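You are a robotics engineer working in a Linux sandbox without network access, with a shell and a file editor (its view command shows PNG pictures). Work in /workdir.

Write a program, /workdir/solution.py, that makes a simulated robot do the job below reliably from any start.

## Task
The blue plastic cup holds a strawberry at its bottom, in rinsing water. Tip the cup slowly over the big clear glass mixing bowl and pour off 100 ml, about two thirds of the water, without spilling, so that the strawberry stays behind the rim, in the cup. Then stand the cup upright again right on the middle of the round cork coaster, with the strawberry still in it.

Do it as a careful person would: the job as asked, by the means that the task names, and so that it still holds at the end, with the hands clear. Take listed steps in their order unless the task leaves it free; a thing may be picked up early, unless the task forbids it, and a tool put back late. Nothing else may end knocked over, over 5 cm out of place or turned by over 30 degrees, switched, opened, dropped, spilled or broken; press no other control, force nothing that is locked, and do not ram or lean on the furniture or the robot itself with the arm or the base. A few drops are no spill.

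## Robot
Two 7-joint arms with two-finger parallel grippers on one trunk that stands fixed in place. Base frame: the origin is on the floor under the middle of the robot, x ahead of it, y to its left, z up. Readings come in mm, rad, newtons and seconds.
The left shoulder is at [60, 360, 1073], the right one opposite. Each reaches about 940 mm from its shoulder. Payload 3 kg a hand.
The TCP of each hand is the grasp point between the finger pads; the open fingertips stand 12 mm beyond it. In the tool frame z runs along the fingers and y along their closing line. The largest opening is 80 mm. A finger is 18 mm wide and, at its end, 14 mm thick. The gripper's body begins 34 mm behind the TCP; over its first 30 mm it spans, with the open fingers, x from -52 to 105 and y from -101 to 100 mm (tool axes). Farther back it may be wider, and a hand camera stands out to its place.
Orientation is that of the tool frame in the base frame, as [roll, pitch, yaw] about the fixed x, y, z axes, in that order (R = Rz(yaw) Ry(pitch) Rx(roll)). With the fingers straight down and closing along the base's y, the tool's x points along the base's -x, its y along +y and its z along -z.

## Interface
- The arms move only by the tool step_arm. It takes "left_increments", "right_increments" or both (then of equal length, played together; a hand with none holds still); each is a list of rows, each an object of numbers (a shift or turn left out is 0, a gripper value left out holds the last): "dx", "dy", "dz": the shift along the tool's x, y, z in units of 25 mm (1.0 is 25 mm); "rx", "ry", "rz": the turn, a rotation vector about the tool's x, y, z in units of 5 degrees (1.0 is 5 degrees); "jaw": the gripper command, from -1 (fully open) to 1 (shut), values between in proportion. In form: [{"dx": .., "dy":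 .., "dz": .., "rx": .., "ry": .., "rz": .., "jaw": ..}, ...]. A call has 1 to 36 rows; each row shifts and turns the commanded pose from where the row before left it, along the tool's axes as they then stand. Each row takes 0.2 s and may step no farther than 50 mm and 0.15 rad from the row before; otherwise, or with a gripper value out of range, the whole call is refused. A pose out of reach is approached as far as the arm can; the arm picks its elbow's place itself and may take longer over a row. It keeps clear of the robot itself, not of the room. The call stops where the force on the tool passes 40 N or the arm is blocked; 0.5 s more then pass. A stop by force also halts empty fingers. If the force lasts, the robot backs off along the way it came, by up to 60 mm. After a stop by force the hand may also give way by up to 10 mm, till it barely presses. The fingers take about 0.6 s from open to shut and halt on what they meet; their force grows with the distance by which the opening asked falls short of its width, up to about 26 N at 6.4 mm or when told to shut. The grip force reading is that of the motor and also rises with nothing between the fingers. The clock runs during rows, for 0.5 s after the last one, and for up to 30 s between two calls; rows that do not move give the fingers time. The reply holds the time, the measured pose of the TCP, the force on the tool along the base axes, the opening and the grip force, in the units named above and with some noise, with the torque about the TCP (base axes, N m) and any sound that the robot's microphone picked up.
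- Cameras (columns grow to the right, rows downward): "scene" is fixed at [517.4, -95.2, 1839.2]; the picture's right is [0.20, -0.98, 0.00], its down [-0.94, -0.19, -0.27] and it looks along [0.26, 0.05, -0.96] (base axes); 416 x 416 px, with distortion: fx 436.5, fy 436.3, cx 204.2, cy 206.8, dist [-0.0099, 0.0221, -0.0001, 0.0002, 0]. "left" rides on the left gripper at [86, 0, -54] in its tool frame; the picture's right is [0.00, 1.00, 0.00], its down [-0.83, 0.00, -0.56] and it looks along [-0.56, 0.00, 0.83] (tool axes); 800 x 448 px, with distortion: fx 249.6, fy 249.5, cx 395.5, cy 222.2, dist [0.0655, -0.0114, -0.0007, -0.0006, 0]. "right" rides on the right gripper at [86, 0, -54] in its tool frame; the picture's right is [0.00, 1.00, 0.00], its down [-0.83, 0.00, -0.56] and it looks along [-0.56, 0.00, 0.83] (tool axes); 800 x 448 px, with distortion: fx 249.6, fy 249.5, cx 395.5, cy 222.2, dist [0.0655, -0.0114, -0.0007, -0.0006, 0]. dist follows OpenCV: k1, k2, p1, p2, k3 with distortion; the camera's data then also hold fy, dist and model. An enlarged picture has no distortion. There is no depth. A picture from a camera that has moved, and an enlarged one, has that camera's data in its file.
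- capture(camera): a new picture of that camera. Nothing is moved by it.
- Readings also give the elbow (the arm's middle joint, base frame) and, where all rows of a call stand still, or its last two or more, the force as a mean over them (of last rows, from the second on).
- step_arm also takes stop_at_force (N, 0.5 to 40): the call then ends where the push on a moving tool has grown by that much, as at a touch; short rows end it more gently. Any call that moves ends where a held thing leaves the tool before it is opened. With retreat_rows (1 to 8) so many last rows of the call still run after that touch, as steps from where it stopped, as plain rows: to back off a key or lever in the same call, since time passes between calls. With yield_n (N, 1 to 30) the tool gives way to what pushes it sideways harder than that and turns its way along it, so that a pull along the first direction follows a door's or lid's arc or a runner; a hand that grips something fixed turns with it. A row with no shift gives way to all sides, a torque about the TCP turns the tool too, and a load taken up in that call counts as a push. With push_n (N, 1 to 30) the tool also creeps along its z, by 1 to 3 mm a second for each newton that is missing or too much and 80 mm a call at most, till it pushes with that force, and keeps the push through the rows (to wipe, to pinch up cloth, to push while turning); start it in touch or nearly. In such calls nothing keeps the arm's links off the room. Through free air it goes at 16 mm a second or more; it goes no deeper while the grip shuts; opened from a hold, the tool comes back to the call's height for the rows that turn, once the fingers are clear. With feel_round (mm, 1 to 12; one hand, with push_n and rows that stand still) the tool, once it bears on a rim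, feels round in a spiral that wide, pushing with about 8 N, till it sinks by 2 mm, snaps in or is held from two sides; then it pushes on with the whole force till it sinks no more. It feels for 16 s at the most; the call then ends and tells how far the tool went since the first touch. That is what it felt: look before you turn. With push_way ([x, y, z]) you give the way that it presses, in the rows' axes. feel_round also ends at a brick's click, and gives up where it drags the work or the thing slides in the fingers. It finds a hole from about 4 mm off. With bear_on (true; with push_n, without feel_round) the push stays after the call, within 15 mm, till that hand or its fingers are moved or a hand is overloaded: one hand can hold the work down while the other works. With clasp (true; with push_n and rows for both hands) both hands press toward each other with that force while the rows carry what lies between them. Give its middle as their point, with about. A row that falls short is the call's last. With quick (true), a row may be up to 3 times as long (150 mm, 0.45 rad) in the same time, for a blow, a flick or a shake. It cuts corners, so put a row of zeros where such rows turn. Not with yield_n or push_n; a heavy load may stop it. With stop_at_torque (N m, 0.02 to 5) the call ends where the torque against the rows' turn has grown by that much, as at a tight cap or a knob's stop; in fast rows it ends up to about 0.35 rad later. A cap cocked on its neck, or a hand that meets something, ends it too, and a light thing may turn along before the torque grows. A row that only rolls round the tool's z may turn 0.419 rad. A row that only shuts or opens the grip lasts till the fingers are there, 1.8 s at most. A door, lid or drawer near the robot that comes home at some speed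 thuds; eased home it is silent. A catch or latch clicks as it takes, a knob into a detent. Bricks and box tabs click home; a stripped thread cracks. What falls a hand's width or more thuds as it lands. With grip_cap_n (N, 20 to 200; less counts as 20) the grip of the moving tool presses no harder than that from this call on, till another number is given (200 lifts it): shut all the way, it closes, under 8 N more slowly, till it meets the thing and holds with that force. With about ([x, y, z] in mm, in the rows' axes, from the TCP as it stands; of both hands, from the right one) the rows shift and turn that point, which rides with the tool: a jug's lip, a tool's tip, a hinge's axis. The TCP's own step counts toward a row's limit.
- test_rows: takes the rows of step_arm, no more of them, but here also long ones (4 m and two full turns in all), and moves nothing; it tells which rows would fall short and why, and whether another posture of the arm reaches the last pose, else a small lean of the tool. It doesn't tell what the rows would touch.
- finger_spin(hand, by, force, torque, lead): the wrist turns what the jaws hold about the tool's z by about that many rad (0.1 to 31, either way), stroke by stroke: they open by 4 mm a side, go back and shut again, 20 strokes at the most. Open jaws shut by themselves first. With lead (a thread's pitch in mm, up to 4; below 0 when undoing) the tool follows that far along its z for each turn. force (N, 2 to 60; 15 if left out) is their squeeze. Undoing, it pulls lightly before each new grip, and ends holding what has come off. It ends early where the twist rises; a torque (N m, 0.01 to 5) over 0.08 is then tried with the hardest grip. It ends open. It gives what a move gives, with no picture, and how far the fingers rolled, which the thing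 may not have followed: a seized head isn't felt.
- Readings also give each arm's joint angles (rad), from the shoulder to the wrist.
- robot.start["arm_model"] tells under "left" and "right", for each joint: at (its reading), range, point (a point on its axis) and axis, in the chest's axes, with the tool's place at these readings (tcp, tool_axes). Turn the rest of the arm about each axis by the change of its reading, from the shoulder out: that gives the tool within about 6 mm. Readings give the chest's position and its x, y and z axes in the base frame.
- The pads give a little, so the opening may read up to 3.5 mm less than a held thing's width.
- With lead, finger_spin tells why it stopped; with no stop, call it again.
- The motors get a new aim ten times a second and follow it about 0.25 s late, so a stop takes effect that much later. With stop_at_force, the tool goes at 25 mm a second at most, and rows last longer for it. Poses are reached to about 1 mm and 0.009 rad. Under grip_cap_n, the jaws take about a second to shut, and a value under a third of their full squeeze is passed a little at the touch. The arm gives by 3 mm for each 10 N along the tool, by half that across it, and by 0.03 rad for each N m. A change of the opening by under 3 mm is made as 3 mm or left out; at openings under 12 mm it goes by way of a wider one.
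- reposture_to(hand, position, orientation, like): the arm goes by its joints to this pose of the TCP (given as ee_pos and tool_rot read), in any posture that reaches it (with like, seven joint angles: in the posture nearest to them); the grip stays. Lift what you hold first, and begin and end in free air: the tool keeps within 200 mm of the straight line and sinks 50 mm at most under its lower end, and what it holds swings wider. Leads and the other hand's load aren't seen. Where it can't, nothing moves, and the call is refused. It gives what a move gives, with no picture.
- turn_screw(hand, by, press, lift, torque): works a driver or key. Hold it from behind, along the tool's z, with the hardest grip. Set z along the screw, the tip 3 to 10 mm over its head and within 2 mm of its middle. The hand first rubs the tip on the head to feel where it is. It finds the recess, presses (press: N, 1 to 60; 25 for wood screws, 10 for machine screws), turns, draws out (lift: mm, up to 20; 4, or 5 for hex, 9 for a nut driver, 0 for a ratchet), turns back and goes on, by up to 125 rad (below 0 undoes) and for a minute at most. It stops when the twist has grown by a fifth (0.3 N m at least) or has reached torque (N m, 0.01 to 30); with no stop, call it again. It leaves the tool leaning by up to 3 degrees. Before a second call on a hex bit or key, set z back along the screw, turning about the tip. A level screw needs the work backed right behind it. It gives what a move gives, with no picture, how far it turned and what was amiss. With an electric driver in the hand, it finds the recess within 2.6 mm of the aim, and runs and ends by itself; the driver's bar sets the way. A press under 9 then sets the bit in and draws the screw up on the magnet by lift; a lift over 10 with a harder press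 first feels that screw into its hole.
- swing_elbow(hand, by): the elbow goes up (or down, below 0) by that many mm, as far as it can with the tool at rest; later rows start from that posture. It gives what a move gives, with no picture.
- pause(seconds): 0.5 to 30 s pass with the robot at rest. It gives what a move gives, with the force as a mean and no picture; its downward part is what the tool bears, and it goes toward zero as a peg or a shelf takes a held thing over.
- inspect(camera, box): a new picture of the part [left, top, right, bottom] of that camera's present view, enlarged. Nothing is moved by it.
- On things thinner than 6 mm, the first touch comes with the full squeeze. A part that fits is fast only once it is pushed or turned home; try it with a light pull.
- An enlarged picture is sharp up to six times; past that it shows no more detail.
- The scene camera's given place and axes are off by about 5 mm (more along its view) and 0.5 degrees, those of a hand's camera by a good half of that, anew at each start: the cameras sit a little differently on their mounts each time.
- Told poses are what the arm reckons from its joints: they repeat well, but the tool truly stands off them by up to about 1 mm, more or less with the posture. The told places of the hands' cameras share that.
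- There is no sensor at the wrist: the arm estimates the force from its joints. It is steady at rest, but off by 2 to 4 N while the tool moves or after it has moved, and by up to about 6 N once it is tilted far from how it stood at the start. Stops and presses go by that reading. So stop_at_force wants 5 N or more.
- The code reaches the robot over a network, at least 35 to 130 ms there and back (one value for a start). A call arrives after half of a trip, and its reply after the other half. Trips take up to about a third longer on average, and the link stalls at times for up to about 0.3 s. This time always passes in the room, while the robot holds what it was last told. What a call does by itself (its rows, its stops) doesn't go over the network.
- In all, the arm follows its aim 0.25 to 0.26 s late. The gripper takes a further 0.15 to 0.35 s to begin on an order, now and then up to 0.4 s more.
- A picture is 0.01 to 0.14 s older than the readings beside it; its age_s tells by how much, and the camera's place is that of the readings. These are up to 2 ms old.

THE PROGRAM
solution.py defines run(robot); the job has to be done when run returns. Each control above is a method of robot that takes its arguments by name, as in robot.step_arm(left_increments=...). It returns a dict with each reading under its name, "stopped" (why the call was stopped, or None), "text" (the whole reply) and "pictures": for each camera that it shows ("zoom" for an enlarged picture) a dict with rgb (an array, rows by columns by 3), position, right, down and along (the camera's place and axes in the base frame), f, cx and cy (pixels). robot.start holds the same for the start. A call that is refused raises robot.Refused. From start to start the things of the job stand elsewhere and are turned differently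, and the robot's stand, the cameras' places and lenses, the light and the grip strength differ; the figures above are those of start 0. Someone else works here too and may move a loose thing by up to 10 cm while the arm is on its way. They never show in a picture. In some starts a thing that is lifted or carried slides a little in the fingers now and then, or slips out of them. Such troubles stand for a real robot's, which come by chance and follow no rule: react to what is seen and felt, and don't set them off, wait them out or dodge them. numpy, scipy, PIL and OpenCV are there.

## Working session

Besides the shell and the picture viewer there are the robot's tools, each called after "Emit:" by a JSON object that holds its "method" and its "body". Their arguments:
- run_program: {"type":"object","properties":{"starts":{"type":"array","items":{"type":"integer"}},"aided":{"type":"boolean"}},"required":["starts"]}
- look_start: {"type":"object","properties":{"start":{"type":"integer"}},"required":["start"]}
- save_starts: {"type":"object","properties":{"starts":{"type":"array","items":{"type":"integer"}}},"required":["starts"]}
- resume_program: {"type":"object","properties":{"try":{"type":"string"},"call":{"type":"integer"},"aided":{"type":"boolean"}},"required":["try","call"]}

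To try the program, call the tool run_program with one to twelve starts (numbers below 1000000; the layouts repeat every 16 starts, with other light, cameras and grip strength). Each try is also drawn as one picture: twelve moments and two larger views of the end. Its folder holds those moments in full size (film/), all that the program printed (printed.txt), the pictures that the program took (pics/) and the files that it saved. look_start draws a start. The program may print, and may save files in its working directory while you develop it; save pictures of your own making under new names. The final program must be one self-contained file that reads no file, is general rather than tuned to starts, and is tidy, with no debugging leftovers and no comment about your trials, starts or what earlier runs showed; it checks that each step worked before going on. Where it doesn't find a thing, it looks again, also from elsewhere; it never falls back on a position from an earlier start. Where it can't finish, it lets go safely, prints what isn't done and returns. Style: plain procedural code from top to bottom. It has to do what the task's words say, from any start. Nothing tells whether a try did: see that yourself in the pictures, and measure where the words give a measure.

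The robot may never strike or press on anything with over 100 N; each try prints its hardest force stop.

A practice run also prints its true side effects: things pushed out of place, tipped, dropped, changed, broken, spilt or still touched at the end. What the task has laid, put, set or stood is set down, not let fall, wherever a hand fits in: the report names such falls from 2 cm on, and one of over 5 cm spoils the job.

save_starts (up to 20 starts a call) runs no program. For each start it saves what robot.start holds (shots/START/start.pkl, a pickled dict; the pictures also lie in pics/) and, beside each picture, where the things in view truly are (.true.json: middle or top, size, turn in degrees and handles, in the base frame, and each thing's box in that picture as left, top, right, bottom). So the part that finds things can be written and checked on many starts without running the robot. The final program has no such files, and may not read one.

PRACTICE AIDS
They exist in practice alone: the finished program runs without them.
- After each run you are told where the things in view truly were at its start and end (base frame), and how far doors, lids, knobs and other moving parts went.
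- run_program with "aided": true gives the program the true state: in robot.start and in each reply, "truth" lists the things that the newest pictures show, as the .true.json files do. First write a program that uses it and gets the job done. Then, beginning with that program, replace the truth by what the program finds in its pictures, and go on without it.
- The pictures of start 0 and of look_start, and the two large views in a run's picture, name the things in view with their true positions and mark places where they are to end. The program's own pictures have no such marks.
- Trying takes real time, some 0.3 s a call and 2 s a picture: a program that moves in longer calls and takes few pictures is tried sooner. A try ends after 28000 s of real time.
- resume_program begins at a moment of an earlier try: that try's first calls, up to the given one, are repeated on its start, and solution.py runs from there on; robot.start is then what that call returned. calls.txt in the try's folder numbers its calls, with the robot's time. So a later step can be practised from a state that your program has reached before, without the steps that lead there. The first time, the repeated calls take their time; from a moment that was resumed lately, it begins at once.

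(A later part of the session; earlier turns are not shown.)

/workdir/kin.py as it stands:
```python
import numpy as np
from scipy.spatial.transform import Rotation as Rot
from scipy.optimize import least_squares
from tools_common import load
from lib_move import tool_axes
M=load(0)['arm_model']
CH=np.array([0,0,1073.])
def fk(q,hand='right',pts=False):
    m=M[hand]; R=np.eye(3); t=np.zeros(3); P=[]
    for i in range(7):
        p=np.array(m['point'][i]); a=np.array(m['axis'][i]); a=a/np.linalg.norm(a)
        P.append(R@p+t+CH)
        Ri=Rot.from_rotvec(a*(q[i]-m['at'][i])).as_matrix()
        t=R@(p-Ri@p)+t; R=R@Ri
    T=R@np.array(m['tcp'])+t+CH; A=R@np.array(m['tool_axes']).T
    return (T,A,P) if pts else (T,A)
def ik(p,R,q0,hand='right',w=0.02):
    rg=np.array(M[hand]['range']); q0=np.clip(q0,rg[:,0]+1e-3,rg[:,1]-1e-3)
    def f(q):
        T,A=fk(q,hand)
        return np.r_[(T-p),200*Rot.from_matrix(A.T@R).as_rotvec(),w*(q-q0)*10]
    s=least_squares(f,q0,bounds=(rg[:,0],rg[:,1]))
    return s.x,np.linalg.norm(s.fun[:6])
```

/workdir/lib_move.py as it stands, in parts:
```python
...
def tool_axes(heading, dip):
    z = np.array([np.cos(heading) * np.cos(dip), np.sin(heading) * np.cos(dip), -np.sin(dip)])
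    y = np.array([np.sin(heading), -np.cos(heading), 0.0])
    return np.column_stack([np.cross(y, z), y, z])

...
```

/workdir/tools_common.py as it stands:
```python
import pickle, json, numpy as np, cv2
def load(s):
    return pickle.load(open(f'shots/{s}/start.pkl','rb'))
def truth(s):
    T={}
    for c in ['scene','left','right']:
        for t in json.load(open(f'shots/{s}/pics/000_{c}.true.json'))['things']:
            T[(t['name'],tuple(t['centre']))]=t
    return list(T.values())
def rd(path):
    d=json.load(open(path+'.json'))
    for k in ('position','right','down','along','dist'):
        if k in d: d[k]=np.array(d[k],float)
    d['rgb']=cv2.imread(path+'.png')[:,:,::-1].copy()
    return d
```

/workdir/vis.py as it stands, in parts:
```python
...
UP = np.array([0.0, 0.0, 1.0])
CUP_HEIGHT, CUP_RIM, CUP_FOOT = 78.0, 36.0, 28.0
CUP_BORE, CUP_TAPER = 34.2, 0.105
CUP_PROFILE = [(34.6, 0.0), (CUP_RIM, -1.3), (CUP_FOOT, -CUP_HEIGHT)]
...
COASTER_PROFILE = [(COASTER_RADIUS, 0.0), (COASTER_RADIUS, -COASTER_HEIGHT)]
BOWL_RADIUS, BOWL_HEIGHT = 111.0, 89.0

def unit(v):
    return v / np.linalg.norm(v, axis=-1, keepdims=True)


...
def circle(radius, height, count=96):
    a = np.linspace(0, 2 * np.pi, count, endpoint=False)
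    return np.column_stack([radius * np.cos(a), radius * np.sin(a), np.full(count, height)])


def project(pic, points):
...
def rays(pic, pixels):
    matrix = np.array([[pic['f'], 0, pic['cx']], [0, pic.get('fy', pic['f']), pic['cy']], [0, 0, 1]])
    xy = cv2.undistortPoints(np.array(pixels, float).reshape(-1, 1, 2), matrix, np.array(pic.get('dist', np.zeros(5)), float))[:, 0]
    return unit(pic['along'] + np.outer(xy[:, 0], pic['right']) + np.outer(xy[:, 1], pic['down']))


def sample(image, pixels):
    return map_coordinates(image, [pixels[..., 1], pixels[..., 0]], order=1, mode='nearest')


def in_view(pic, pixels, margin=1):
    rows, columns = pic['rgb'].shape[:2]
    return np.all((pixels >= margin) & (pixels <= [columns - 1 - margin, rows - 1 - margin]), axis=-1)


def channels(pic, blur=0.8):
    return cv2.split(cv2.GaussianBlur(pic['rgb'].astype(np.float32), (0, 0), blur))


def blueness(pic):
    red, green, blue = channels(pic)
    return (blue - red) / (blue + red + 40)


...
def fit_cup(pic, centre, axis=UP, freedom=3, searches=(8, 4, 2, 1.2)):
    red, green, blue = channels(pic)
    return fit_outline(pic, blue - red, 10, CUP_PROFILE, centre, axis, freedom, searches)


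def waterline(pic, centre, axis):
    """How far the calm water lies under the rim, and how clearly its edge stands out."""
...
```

View /tmp/m.png

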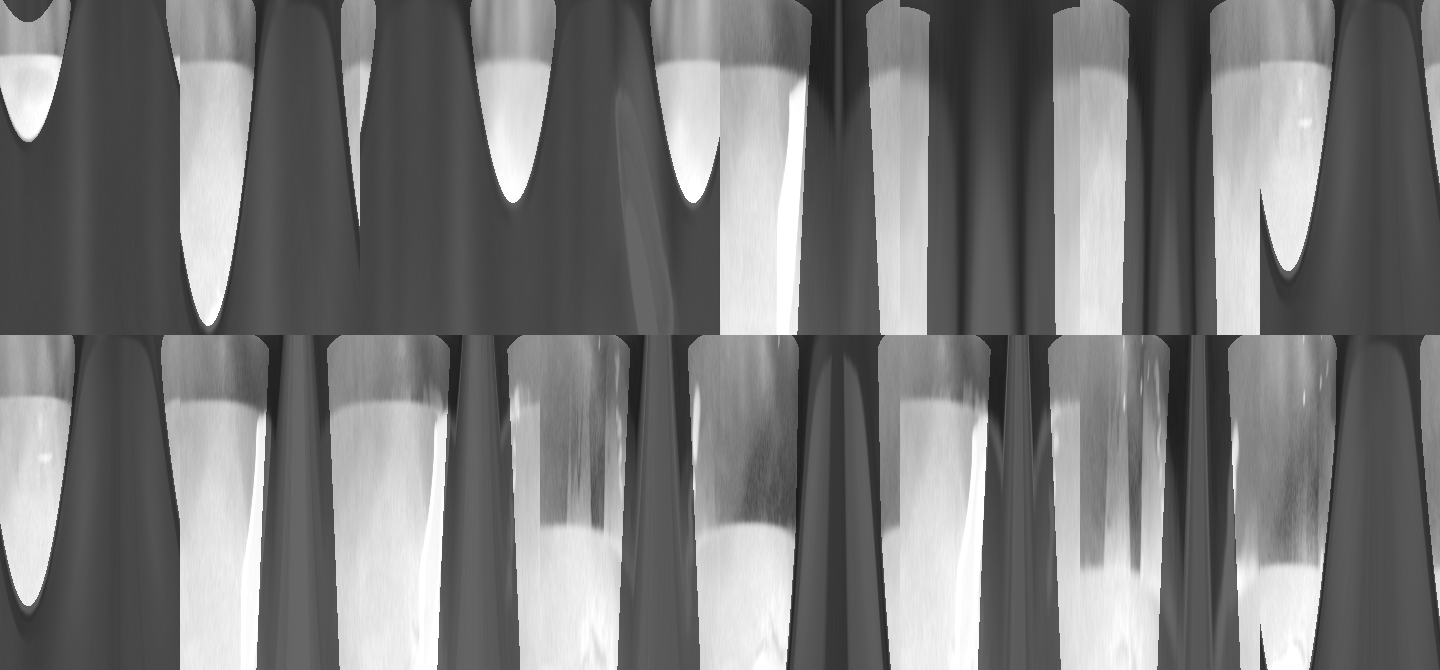

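```bash
cd /workdir; cat > t2.py <<'E'
from tools_common import *
from vis import *
import vis
np.set_printoptions(precision=2,suppress=True,linewidth=200)
tool=lambda p: np.column_stack([p['right'],p['down'],p['along']])
def inhand(p):
    return p['position']+tool(p)@np.array([0,21.,82.])
def free_line(p,c,a,d0):
    red,green,blue=channels(p,1.0); img=np.log((red+12)/(blue+12))
    x=np.array([d0,33.5-0.105*d0,0,0])
    for it,(reach) in enumerate((10,6,4,3)):
        A=circle(1,0,180); P=c-a*x[0]+A*x[1]+[x[2],x[3],0]
        uv=project(p,P); tg=unit(np.roll(uv,-1,0)-np.roll(uv,1,0)); n=tg[:,::-1]*[1,-1]; n*=np.sign(np.sum(n*(uv-uv.mean(0))))
        eye=p['position']; k=(c[2]-P[:,2])/(eye[2]-P[:,2]); at=P+(eye-P)*k[:,None]
        seen=in_view(p,uv,12)&(np.linalg.norm(at-c,axis=1)<32)
        off=np.arange(-reach-3,reach+3.1,.25); L=sample(img,uv[:,None]+off[:,None]*n[:,None])
        g=-gaussian_filter1d(gaussian_filter1d(L,4,axis=1,order=1),1,axis=0,mode='wrap'); b=12+np.argmax(g[:,12:-12],1); e=uv+off[b][:,None]*n
        seen&=g[np.arange(180),b]>0.004
        f=lambda y: np.sum((project(p,c-a*y[0]+A*y[1])-e)*n,1)[seen]
        s=least_squares(f,x[:2],loss='cauchy',f_scale=.7); x[:2]=s.x
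    return x[:2],seen.sum(),np.median(abs(s.fun))
if __name__=='__main__':
  for name,held in [('003_start0/pics/005',0),('003_start0/pics/008',0),('003_start0/pics/013',0),('003_start0/pics/017',0),('003_start0/pics/019',0),('002_start0/pics/001',0),('002_start0/pics/007',0),('005_start0/pics/005',0),('005_start0/pics/008',0),('005_start0/pics/015',1),('005_start0/pics/028',1),('005_start0/pics/038',0),('004_start0/pics/018',1),('004_start0/pics/067',1),('004_start0/pics/078',0)]:
    p=rd('runs/'+name+'_zoom')
    c0=inhand(p) if held else np.array([700,-90,934.])
    c,a,s=fit_cup(p,c0,freedom=5)
    d=waterline(p,c,a)[0]
    x,n,m=free_line(p,c,a,d-1)
    print(name,'%.1f'%d,x,'bore at rim %.2f'%(x[1]+.105*x[0]),n,'%.2f'%m)
E
python3 t2.py
```

```text
003_start0/pics/005 14.8 [14.44 31.58] bore at rim 33.10 68 0.05
003_start0/pics/008 15.8 [14.57 31.4 ] bore at rim 32.93 94 0.01
003_start0/pics/013 15.6 [14.9  31.52] bore at rim 33.08 78 0.21
003_start0/pics/017 15.6 [14.8  31.48] bore at rim 33.04 78 0.27
003_start0/pics/019 16.8 [14.64 31.44] bore at rim 32.98 160 0.25
002_start0/pics/001 18.4 [14.33 31.38] bore at rim 32.89 110 0.00
002_start0/pics/007 16.8 [14.91 31.58] bore at rim 33.15 127 0.00
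005_start0/pics/005 15.8 [14.63 31.41] bore at rim 32.95 89 0.00
005_start0/pics/008 16.6 [14.64 31.45] bore at rim 32.98 136 0.24
005_start0/pics/015 16.6 [15.06 31.71] bore at rim 33.30 133 0.24
005_start0/pics/028 41.4 [39.76 29.11] bore at rim 33.28 130 0.27
005_start0/pics/038 41.4 [38.87 28.75] bore at rim 32.83 95 0.50
004_start0/pics/018 16.2 [14.67 31.66] bore at rim 33.20 147 0.27
004_start0/pics/067 49.4 [48.67 28.78] bore at rim 33.89 136 0.97
004_start0/pics/078 49.2 [46.77 27.56] bore at rim 32.47 68 0.26
```

Emit:
{"method": "save_starts", "body": {"starts": [100,101,102,103,104,105,106,107,108,109,110,111,112,113,114,115,116,117,118,119]}}

```text
shots/100: start.pkl, pics/000_scene.true.json, pics/000_right.true.json, pics/000_left.true.json
shots/101: start.pkl, pics/000_scene.true.json, pics/000_right.true.json, pics/000_left.true.json
shots/102: start.pkl, pics/000_scene.true.json, pics/000_right.true.json, pics/000_left.true.json
shots/103: start.pkl, pics/000_scene.true.json, pics/000_right.true.json, pics/000_left.true.json
shots/104: start.pkl, pics/000_scene.true.json, pics/000_right.true.json, pics/000_left.true.json
shots/105: start.pkl, pics/000_scene.true.json, pics/000_right.true.json, pics/000_left.true.json
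shots/106: start.pkl, pics/000_scene.true.json, pics/000_right.true.json, pics/000_left.true.json
shots/107: start.pkl, pics/000_scene.true.json, pics/000_right.true.json, pics/000_left.true.json
shots/108: start.pkl, pics/000_scene.true.json, pics/000_right.true.json, pics/000_left.true.json
shots/109: start.pkl, pics/000_scene.true.json, pics/000_right.true.json, pics/000_left.true.json
shots/110: start.pkl, pics/000_scene.true.json, pics/000_right.true.json, pics/000_left.true.json
shots/111: start.pkl, pics/000_scene.true.json, pics/000_right.true.json, pics/000_left.true.json
shots/112: start.pkl, pics/000_scene.true.json, pics/000_right.true.json, pics/000_left.true.json
shots/113: start.pkl, pics/000_scene.true.json, pics/000_right.true.json, pics/000_left.true.json
shots/114: start.pkl, pics/000_scene.true.json, pics/000_right.true.json, pics/000_left.true.json
shots/115: start.pkl, pics/000_scene.true.json, pics/000_right.true.json, pics/000_left.true.json
shots/116: start.pkl, pics/000_scene.true.json, pics/000_right.true.json, pics/000_left.true.json
shots/117: start.pkl, pics/000_scene.true.json, pics/000_right.true.json, pics/000_left.true.json
shots/118: start.pkl, pics/000_scene.true.json, pics/000_right.true.json, pics/000_left.true.json
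shots/119: start.pkl, pics/000_scene.true.json, pics/000_right.true.json, pics/000_left.true.json
```

```bash
cd /workdir; sed -i 's/CUP_BORE, CUP_TAPER = 34.2/CUP_BORE, CUP_TAPER = 33.0/' vis.py; cat > t3.py <<'E'
from tools_common import *
from vis import *
def top_view(pic,z,mid,half,step):
    g=np.arange(-half,half+step/2,step)
    P=np.stack(np.broadcast_arrays(mid[0]+g[None,:],mid[1]+g[:,None],z),-1)
    uv=project(pic,P).astype(np.float32)
    return cv2.remap(pic['rgb'],uv[...,0],uv[...,1],cv2.INTER_CUBIC)
out=[]
for p,b in [(rd('runs/004_start0/pics/023_zoom'),[907,-19]),(rd('runs/003_start0/pics/018_right'),[907,-19]),(rd('runs/002_start0/pics/006_left'),[907,-19]),(load(0)['pictures']['scene'],[907,-19]),(load(3)['pictures']['scene'],[919,-30]),(load(8)['pictures']['scene'],[911,-17])]:
    v=top_view(p,938,b,150,0.6)[:,:,::-1].copy()
    for a in np.linspace(0,6.28,24): cv2.circle(v,(int(250+111/.6*np.cos(a)),int(250+111/.6*np.sin(a))),1,(255,0,255),-1)
    out.append(v)
cv2.imwrite('/tmp/m.png',np.vstack([np.hstack(out[:3]),np.hstack(out[3:])]))
for s in range(100,120):
    T={t['name']:t for t in truth(s)}
    print(s,T['plastic cup']['centre'],T['glass mixing bowl']['centre'],load(s)['pictures']['scene']['position'].round(),end=' | ')
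E
python3 t3.py
```

```text
100 [700.0, -140.0, 895.0] [915.0, -76.0, 894.0] [ 683.    3. 2291.] | 101 [700.0, -190.0, 895.0] [907.0, -124.0, 894.0] [ 648. -160. 1912.] | 102 [700.0, -140.0, 895.0] [919.0, -59.0, 894.0] [ 630.  144. 1906.] | 103 [700.0, -140.0, 895.0] [891.0, -55.0, 894.0] [ 506.  -95. 1849.] | 104 [700.0, -90.0, 895.0] [911.0, -17.0, 894.0] [ 643.   68. 1907.] | 105 [700.0, -90.0, 895.0] [917.0, -13.0, 894.0] [ 903.   58. 1861.] | 106 [700.0, -140.0, 895.0] [910.0, -34.0, 894.0] [ 880.  -81. 1890.] | 107 [700.0, -90.0, 895.0] [904.0, 7.0, 894.0] [ 946.  134. 1852.] | 108 [700.0, -190.0, 895.0] [920.0, -100.0, 894.0] [ 644.   30. 1914.] | 109 [700.0, -140.0, 895.0] [887.0, -39.0, 894.0] [ 531.  106. 1828.] | 110 [700.0, -140.0, 895.0] [903.0, -62.0, 894.0] [ 642.   32. 1892.] | 111 [700.0, -190.0, 895.0] [919.0, -101.0, 894.0] [ 555. -125. 1886.] | 112 [700.0, -90.0, 895.0] [907.0, -19.0, 894.0] [ 899.   21. 1877.] | 113 [700.0, -140.0, 895.0] [917.0, -33.0, 894.0] [ 521.  120. 1843.] | 114 [700.0, -190.0, 895.0] [904.0, -97.0, 894.0] [ 888.  -48. 1895.] | 115 [700.0, -90.0, 895.0] [919.0, -30.0, 894.0] [1041.  344. 2171.] | 116 [700.0, -140.0, 895.0] [915.0, -76.0, 894.0] [ 835.  101. 1870.] | 117 [700.0, -190.0, 895.0] [907.0, -124.0, 894.0] [1037.   77. 1799.] | 118 [700.0, -140.0, 895.0] [919.0, -59.0, 894.0] [ 535.  121. 1861.] | 119 [700.0, -140.0, 895.0] [891.0, -55.0, 894.0] [ 582. -249. 1853.] | 
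```

View /tmp/m.png

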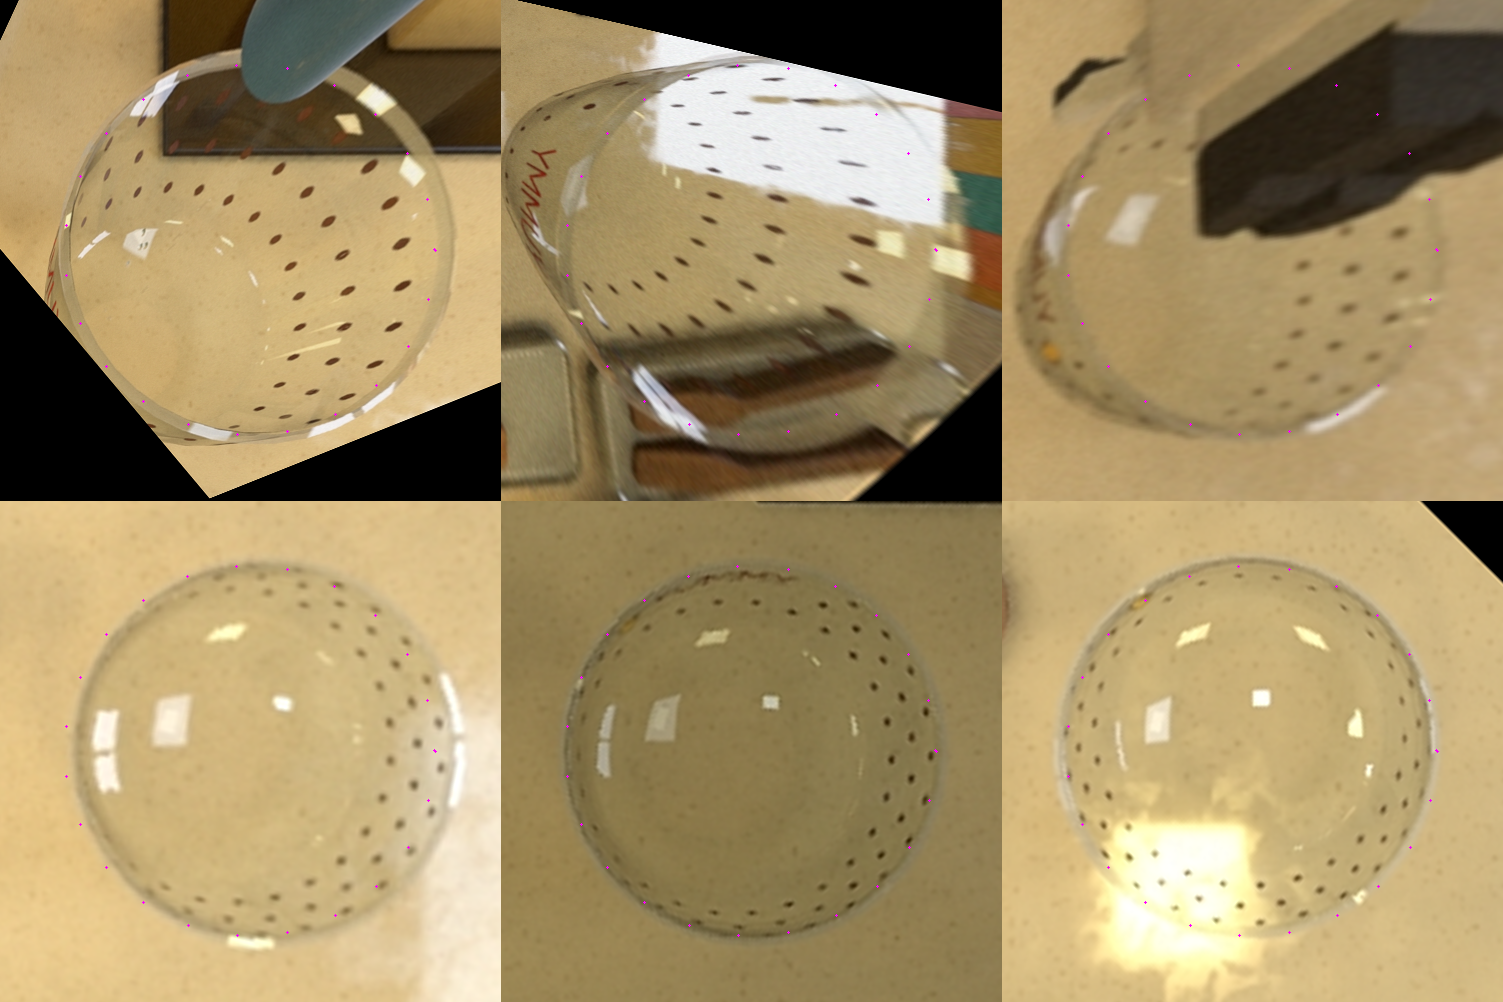

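```bash
cd /workdir; python3 - <<'E'
s=open('vis.py').read()
s=s.replace("BOWL_RADIUS, BOWL_HEIGHT = 111.0, 89.0","BOWL_RADIUS, BOWL_HEIGHT = 113.0, 89.0\nWORK_AREA = ((350.0, 1250.0), (-650.0, 650.0))")
s+='''

def top_view(pic, height, step):
    """The picture laid on a level plane: the plane's points, their colours and which of them are in view."""
    xs, ys = (np.arange(low, high, step) for low, high in WORK_AREA)
    points = np.stack(np.broadcast_arrays(xs[None, :], ys[:, None], height), axis=-1)
    pixels = project(pic, points).astype(np.float32)
    shrink = step * pic['f'] / abs(pic['position'][2] - height)
    smooth = cv2.GaussianBlur(pic['rgb'].astype(np.float32), (0, 0), np.clip(0.35 * shrink, 0.4, 3.0))
    colours = cv2.remap(smooth, pixels[..., 0], pixels[..., 1], cv2.INTER_LINEAR, borderMode=cv2.BORDER_REPLICATE)
    return points, colours, in_view(pic, pixels)


def ring_votes(image, seen, radius, step, faint):
    """For each place, how much of a circle round it runs along edges of the image."""
    gx, gy = (cv2.Sobel(image, cv2.CV_32F, *way) / 8 for way in ((1, 0), (0, 1)))
    weight = (seen / (np.sum(gx * gx + gy * gy, axis=2) + faint ** 2)).astype(np.float32)
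    half = int(radius / step) + 5
    y, x = np.mgrid[-half:half + 1, -half:half + 1]
    ring = np.exp(-0.5 * ((np.hypot(x, y) * step - radius) / 1.8) ** 2)
    ring, angle = ring / ring.sum(), 2 * np.arctan2(y, x)
    along = cv2.filter2D(np.sum(gx * gx - gy * gy, axis=2) * weight, -1, ring * np.cos(angle), borderType=cv2.BORDER_CONSTANT)
    across = cv2.filter2D(np.sum(2 * gx * gy, axis=2) * weight, -1, ring * np.sin(angle), borderType=cv2.BORDER_CONSTANT)
    return along + across


def peaks(votes, apart, count):
    votes, found = votes.copy(), []
    for _ in range(count):
        row, column = np.unravel_index(np.argmax(votes), votes.shape)
        found.append((row, column))
        cv2.circle(votes, (int(column), int(row)), apart, -1.0, -1)
    return found


def find_bowl(pic, counter):
    """The middle of the glass bowl's rim: a ring with printed dots, through which the counter shows."""
    points, colours, seen = top_view(pic, counter + BOWL_HEIGHT - 1, 1.5)
    logs = np.log(colours + 15)
    votes = ring_votes(logs, seen, BOWL_RADIUS, 1.5, 0.015)
    pits = cv2.morphologyEx(logs[..., 1], cv2.MORPH_BLACKHAT, np.ones((7, 7), np.uint8))
    count, labels, stats, middles = cv2.connectedComponentsWithStats(((pits > 0.12) & seen).astype(np.uint8))
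    dots = points[0, 0, :2] + 1.5 * middles[stats[:, 2:4].max(axis=1) <= 8]
    for row, column in peaks(votes, 20, 5):
        centre = points[row, column]
        distance = np.linalg.norm(points - centre, axis=-1)
        inside, outside = seen & (distance < 75), seen & (np.abs(distance - BOWL_RADIUS - 14) < 8)
        if votes[row, column] < 0.2 or not inside.any() or not outside.any():
            continue
        tint = np.median(logs[inside], axis=0) - np.median(logs[outside], axis=0)
        printed = np.sum(np.abs(np.linalg.norm(dots - centre[:2], axis=1) - 85) < 28)
        if DEBUG: print('   bowl', centre, '%.2f' % votes[row, column], np.ptp(tint).round(2), tint.mean().round(2), printed)
        if np.ptp(tint) < 0.25 and printed >= 10 and not DEBUG:
            return centre + UP
    return None


def cup_guesses(pic):
    """Rough places of blue things, taken to be as wide as the cup; the bluest first."""
    blue = blueness(pic)
    mask = cv2.morphologyEx((blue > 0.06).astype(np.uint8), cv2.MORPH_CLOSE, np.ones((5, 5), np.uint8))
    count, labels, stats, middles = cv2.connectedComponentsWithStats(mask)
    guesses = []
    for label in 1 + np.argsort(-stats[1:, 4])[:12]:
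        if stats[label, 4] < 40:
            break
        blob = labels == label
        edge = rays(pic, cv2.convexHull(np.argwhere(blob)[:, ::-1].astype(np.int32))[:, 0])
        middle = unit(edge.max(axis=0) + edge.min(axis=0))
        side = unit(np.cross(middle, UP + [1e-3, 0, 0]))
        ahead = np.cross(side, middle)
        distance = 2 * CUP_RIM / max(np.ptp(edge @ side), 1e-3)
        top = np.max(edge @ ahead) * distance - CUP_RIM * abs(middle[2])
        centre = pic['position'] + distance * middle + top * ahead + side * distance * (np.max(edge @ side) + np.min(edge @ side)) / 2
        if all(low < v < high for v, (low, high) in zip(centre, WORK_AREA)):
            guesses.append((np.percentile(blue[blob], 80), centre))
    return [centre for _, centre in sorted(guesses, key=lambda guess: -guess[0])]
DEBUG=False
'''
open('vis.py','w').write(s)
E
cat > t4.py <<'E'
from tools_common import *
import vis,time
from vis import *
np.set_printoptions(precision=1,suppress=True,linewidth=200)
for s in list(range(20))+list(range(100,120)):
    T={t['name']:np.array(t['centre']) for t in truth(s)}
    p=load(s)['pictures']['scene']; t=time.time()
    b=find_bowl(p,850); t=time.time()-t
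    G=cup_guesses(p); c,a,sup=fit_cup(p,G[0])
    print(s,'bowl',None if b is None else (b-T['glass mixing bowl'])[:2],'%.2fs'%t,len(G),G[0]-T['plastic cup']-[0,0,39],c-T['plastic cup']-[0,0,39],'%.2f'%sup)
    if s in(3,100,115,8) or b is None:
        vis.DEBUG=True; find_bowl(p,850); vis.DEBUG=False
E
python3 t4.py
```

```text
0 bowl [ 8.5 -1. ] 0.15s 1 [ 23.3  -0.1 -73.2] [ 7.6 -0.1  6.9] 0.96
1 bowl [-3. -2.] 0.10s 1 [  1.1   5.1 -79.2] [-1.2 -2.1  7. ] 1.00
2 bowl [-2.  8.] 0.10s 1 [ 22.8  -0.4 -74.1] [1.1 6.  1.6] 1.00
3 bowl [-0.5  1. ] 0.10s 1 [  4. -10. -72.] [ 2.6 -0.2  1.2] 1.00
   bowl [918.5 -29.  938. ] 0.78 0.02 -0.05 55
   bowl [350.   11.5 938. ] 0.25 0.08 -0.45 2
   bowl [1026.5 -290.   938. ] 0.23 0.09 -1.46 34
   bowl [663.5  97.  938. ] 0.21 0.01 0.01 3
   bowl [824. 286. 938.] 0.21 0.11 -0.11 50
4 bowl [-16.    9.5] 0.09s 1 [-13.6   0.4 -86.2] [-13.6  11.3   4. ] 1.00
5 bowl [-8.  -5.5] 0.10s 1 [ -6.3 -10.2 -60.7] [-7.2 -4.5 16.8] 1.00
6 bowl [-2. -3.] 0.09s 1 [  3.8 -19.2 -55. ] [-3.8 -0.7 12.8] 1.00
7 bowl [-4.  -2.5] 0.10s 1 [  0.2  -8.8 -54.7] [-3.3 -1.2  7.2] 1.00
8 bowl [-6. -3.] 0.10s 1 [-19.9   4.4 -64.1] [-3.7 -2.3 -5.9] 1.00
   bowl [905. -20. 938.] 0.72 0.03 -0.05 62
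   bowl [ 470.  -102.5  938. ] 0.40 0.15 -1.18 21
   bowl [683. 412. 938.] 0.32 0.06 0.1 14
   bowl [689.  55. 938.] 0.26 0.01 0.01 0
   bowl [780.5 649.  938. ] 0.26 0.05 0.52 13
9 bowl [ 0.  12.5] 0.11s 1 [  4.1  15.5 -56.8] [-1.3  7.6 11.4] 1.00
10 bowl [-9.5  2. ] 0.09s 1 [ -5.9  -5.2 -63.8] [-9.2  1.5 13.9] 1.00
11 bowl [-2.  6.] 0.10s 1 [  9.4  12.4 -45.3] [-0.5  5.1  7.7] 0.99
12 bowl [-6. 17.] 0.09s 1 [ -4.8   9.6 -63.7] [-3.7 15.5  6.8] 1.00
13 bowl [-1.5 -9.5] 0.10s 1 [ 15.7  -3.8 -62.2] [-0.8 -9.   5.7] 0.97
14 bowl [ 0.5 -3. ] 0.10s 1 [-15.4  -5.6 -82.1] [ 3.6 -3.8  1.8] 1.00
15 bowl [-3.5 -3. ] 0.10s 1 [  9.7 -30.7 -98.2] [ 1.  -5.6 -7.2] 1.00
16 bowl [-21.5  17. ] 0.10s 1 [   7.3   10.7 -109.9] [-16.2  17.2  -3.2] 1.00
17 bowl [-1.5  4. ] 0.10s 1 [ 12.3  -5.6 -82.4] [ 1.7  4.6 -3. ] 1.00
18 bowl [-2. -4.] 0.09s 1 [  8.9 -13.9 -58.2] [-0.6 -4.6  6.8] 1.00
19 bowl [ 2.5 -0.5] 0.10s 1 [  7.2  -7.9 -49.2] [ 4.7 -0.5 -0.5] 1.00
100 bowl [-1. 17.] 0.09s 1 [   1.6   -4.1 -212.9] [ 0.6 17.8 11.3] 1.00
   bowl [914. -59. 938.] 0.75 0.03 -0.06 59
   bowl [1017.5  457.   938. ] 0.30 0.34 0.3 4
   bowl [675.5 110.5 938. ] 0.24 0.02 0.04 2
   bowl [833. 262. 938.] 0.21 0.11 -0.03 22
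   bowl [ 819.5 -414.5  938. ] 0.21 0.03 0.01 2
101 bowl [-9.5 -4. ] 0.10s 1 [ -4.7  -7.6 -71.4] [-8.1 -4.2 13.9] 1.00
102 bowl [-11.   -4.5] 0.09s 1 [  -0.3  -42.2 -133.2] [-7.  -4.9 -7. ] 1.00
103 bowl [-4. -1.] 0.09s 1 [  19.3   -4.6 -100.4] [-0.   0.5 -5.2] 1.00
104 bowl [4.5 3. ] 0.09s 1 [  7.   -5.3 -60.5] [3.6 4.9 8.2] 1.00
105 bowl [ 7.5 -2.5] 0.10s 1 [ -32.8  -32.2 -176.8] [ 8.5 -1.6  6.4] 1.00
106 bowl [-0.5 -1. ] 0.09s 1 [ -38.2  -13.4 -192.2] [2.1 0.6 7.4] 1.00
107 bowl [ 1. -3.] 0.09s 7 [ -23.1  -30.4 -108.3] [ 2.8 -5.5 -8.4] 1.00
108 bowl [-6.  -8.5] 0.09s 1 [  0.2 -28.3 -76.4] [ -3.2 -10.7   0.7] 0.91
109 bowl [-3.   8.5] 0.09s 1 [  5.7  -6.3 -45.5] [-4.   8.8 13.6] 1.00
110 bowl [ -7.  -10.5] 0.09s 1 [ -0.7 -24.4 -63.4] [ -3.8 -12.8  -0.7] 0.92
111 bowl [-3.5  3. ] 0.09s 1 [  16.8   -3.6 -123.7] [-1.5  5.1  1.2] 1.00
112 bowl [  2.5 -10. ] 0.09s 2 [ -21.5  -24.3 -117.7] [ 4.3 -8.2  9. ] 1.00
113 bowl [ 0. -2.] 0.09s 1 [ 14.3 -19.5 -74.3] [ 1.6  0.7 -1.3] 1.00
114 bowl [ 5.5 -2.5] 0.09s 1 [ -31.9  -31.  -178.2] [ 7.2 -0.7 15. ] 1.00
115 bowl [-12.5  11.5] 0.10s 5 [ -60.5  -46.4 -153.3] [-15.4   8.6   4.7] 1.00
   bowl [906.5 -18.5 938. ] 0.67 0.02 -0.05 52
   bowl [ 780.5 -573.5  938. ] 0.33 0.46 0.27 11
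   bowl [ 771.5 -603.5  938. ] 0.28 0.51 0.26 7
   bowl [438.5 133.  938. ] 0.26 0.43 0.88 32
   bowl [665.  -2. 938.] 0.25 0.01 0.01 2
116 bowl [-10.   -2.5] 0.09s 5 [-21.9 -22.2 -83.2] [-9.4 -1.1  0.6] 0.99
117 bowl [ 2.5 -4. ] 0.09s 3 [ -48.8  -44.3 -124.5] [-1.7 -6.6 -3.7] 1.00
118 bowl [1. 6.] 0.09s 1 [ 14.9 -12.8 -73.5] [ 3.3  6.3 -2.6] 1.00
119 bowl [ 0.5 -8.5] 0.10s 1 [  8.1  -0.2 -61. ] [ 0.2 -7.5  4. ] 1.00
```

```bash
cd /workdir; cat > t5.py <<'E'
from kin import *
np.set_printoptions(precision=2,suppress=True,linewidth=200)
UP=np.array([0,0,1.])
corners=np.array([[x,y,z] for x in(-52,) for y in(-101,101) for z in(-34,-64)],float)
def pose_at(aim,hd,alpha,t,dip=12):
    f=np.array([np.cos(hd),np.sin(hd),0]); d=np.array([np.cos(hd+alpha),np.sin(hd+alpha),0])
    Q=Rot.from_rotvec(np.cross(UP,d)*np.radians(t)).as_matrix(); R=Q@tool_axes(hd,np.radians(dip))
    Mp=33*d-30*UP
    tcp=Q@(-5*f-20*UP-Mp); foot=Q@(28*d-78*UP-Mp)
    low=min(foot[2],(tcp+corners@R.T)[:,2].min())
    return aim+tcp+UP*(12-low),R
sh=np.array([60,-360,0])
for alpha in (35,45,55):
 for off in (20,28,36,44):
  res=[]
  for rr in (880,900,915,930,945):
    rad=np.radians(22); aim=sh+[rr*np.cos(rad),rr*np.sin(rad),939]
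    q=np.array([0.2,0.9,0,1.15,1.8,0.7,1.1]); Qs=[];E=0
    for t in (0,17,34,51,68):
        p,R=pose_at(aim,rad+np.radians(off),np.radians(alpha),t); q,e=ik(p,R,q); Qs.append(q);E=max(E,e)
    Qs=np.array(Qs); res.append('%d:e%.0f q4 %.2f q6 %.2f dq %.1f'%(rr,E,Qs[:,3].min(),Qs[:,5].min(),np.ptp(Qs,axis=0).max()))
  print(alpha,off,' | '.join(res))
E
python3 t5.py
```

```text
35 20 880:e0 q4 0.91 q6 0.30 dq 1.5 | 900:e10 q4 0.78 q6 0.32 dq 1.7 | 915:e19 q4 0.71 q6 0.33 dq 1.7 | 930:e30 q4 0.65 q6 0.36 dq 1.7 | 945:e41 q4 0.60 q6 0.39 dq 1.6
35 28 880:e0 q4 1.00 q6 0.44 dq 1.2 | 900:e0 q4 0.74 q6 0.47 dq 1.2 | 915:e7 q4 0.47 q6 0.49 dq 1.7 | 930:e19 q4 0.47 q6 0.51 dq 1.3 | 945:e32 q4 0.47 q6 0.55 dq 1.3
35 36 880:e0 q4 1.02 q6 0.56 dq 1.1 | 900:e0 q4 0.78 q6 0.61 dq 1.0 | 915:e3 q4 0.47 q6 0.65 dq 1.5 | 930:e16 q4 0.47 q6 0.69 dq 1.7 | 945:e29 q4 0.46 q6 0.57 dq 1.2
35 44 880:e0 q4 1.02 q6 0.66 dq 0.9 | 900:e0 q4 0.78 q6 0.74 dq 0.8 | 915:e3 q4 0.47 q6 0.81 dq 1.6 | 930:e15 q4 0.47 q6 0.71 dq 1.3 | 945:e28 q4 0.47 q6 0.67 dq 1.3
45 20 880:e0 q4 1.13 q6 0.26 dq 1.3 | 900:e0 q4 0.95 q6 0.30 dq 1.3 | 915:e0 q4 0.74 q6 0.31 dq 1.2 | 930:e9 q4 0.58 q6 0.33 dq 1.7 | 945:e21 q4 0.51 q6 0.36 dq 1.7
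45 28 880:e0 q4 1.15 q6 0.36 dq 1.1 | 900:e0 q4 0.98 q6 0.41 dq 1.1 | 915:e0 q4 0.81 q6 0.44 dq 1.0 | 930:e2 q4 0.47 q6 0.49 dq 1.2 | 945:e15 q4 0.44 q6 0.53 dq 1.4
45 36 880:e0 q4 1.16 q6 0.42 dq 0.9 | 900:e0 q4 0.99 q6 0.49 dq 0.9 | 915:e0 q4 0.82 q6 0.55 dq 0.8 | 930:e0 q4 0.46 q6 0.63 dq 1.3 | 945:e14 q4 0.47 q6 0.53 dq 1.4
45 44 880:e0 q4 1.05 q6 0.44 dq 0.7 | 900:e0 q4 0.86 q6 0.52 dq 0.7 | 915:e0 q4 0.63 q6 0.59 dq 0.6 | 930:e7 q4 0.47 q6 0.62 dq 1.2 | 945:e21 q4 0.47 q6 0.59 dq 1.2
55 20 880:e0 q4 1.19 q6 0.18 dq 1.1 | 900:e0 q4 1.06 q6 0.22 dq 1.1 | 915:e0 q4 0.93 q6 0.26 dq 1.1 | 930:e0 q4 0.74 q6 0.30 dq 1.0 | 945:e6 q4 0.47 q6 0.35 dq 1.0
55 28 880:e0 q4 1.18 q6 0.22 dq 0.9 | 900:e0 q4 1.05 q6 0.28 dq 0.9 | 915:e0 q4 0.93 q6 0.33 dq 0.8 | 930:e0 q4 0.75 q6 0.40 dq 0.8 | 945:e3 q4 0.42 q6 0.40 dq 1.1
55 36 880:e0 q4 1.13 q6 0.23 dq 0.7 | 900:e0 q4 0.98 q6 0.30 dq 0.6 | 915:e0 q4 0.82 q6 0.35 dq 0.6 | 930:e0 q4 0.55 q6 0.43 dq 0.6 | 945:e10 q4 0.47 q6 0.43 dq 1.2
55 44 880:e0 q4 1.00 q6 0.31 dq 0.6 | 900:e0 q4 0.79 q6 0.37 dq 0.5 | 915:e12 q4 0.10 q6 0.70 dq 2.1 | 930:e12 q4 0.47 q6 0.32 dq 0.9 | 945:e26 q4 0.47 q6 0.45 dq 1.1
```

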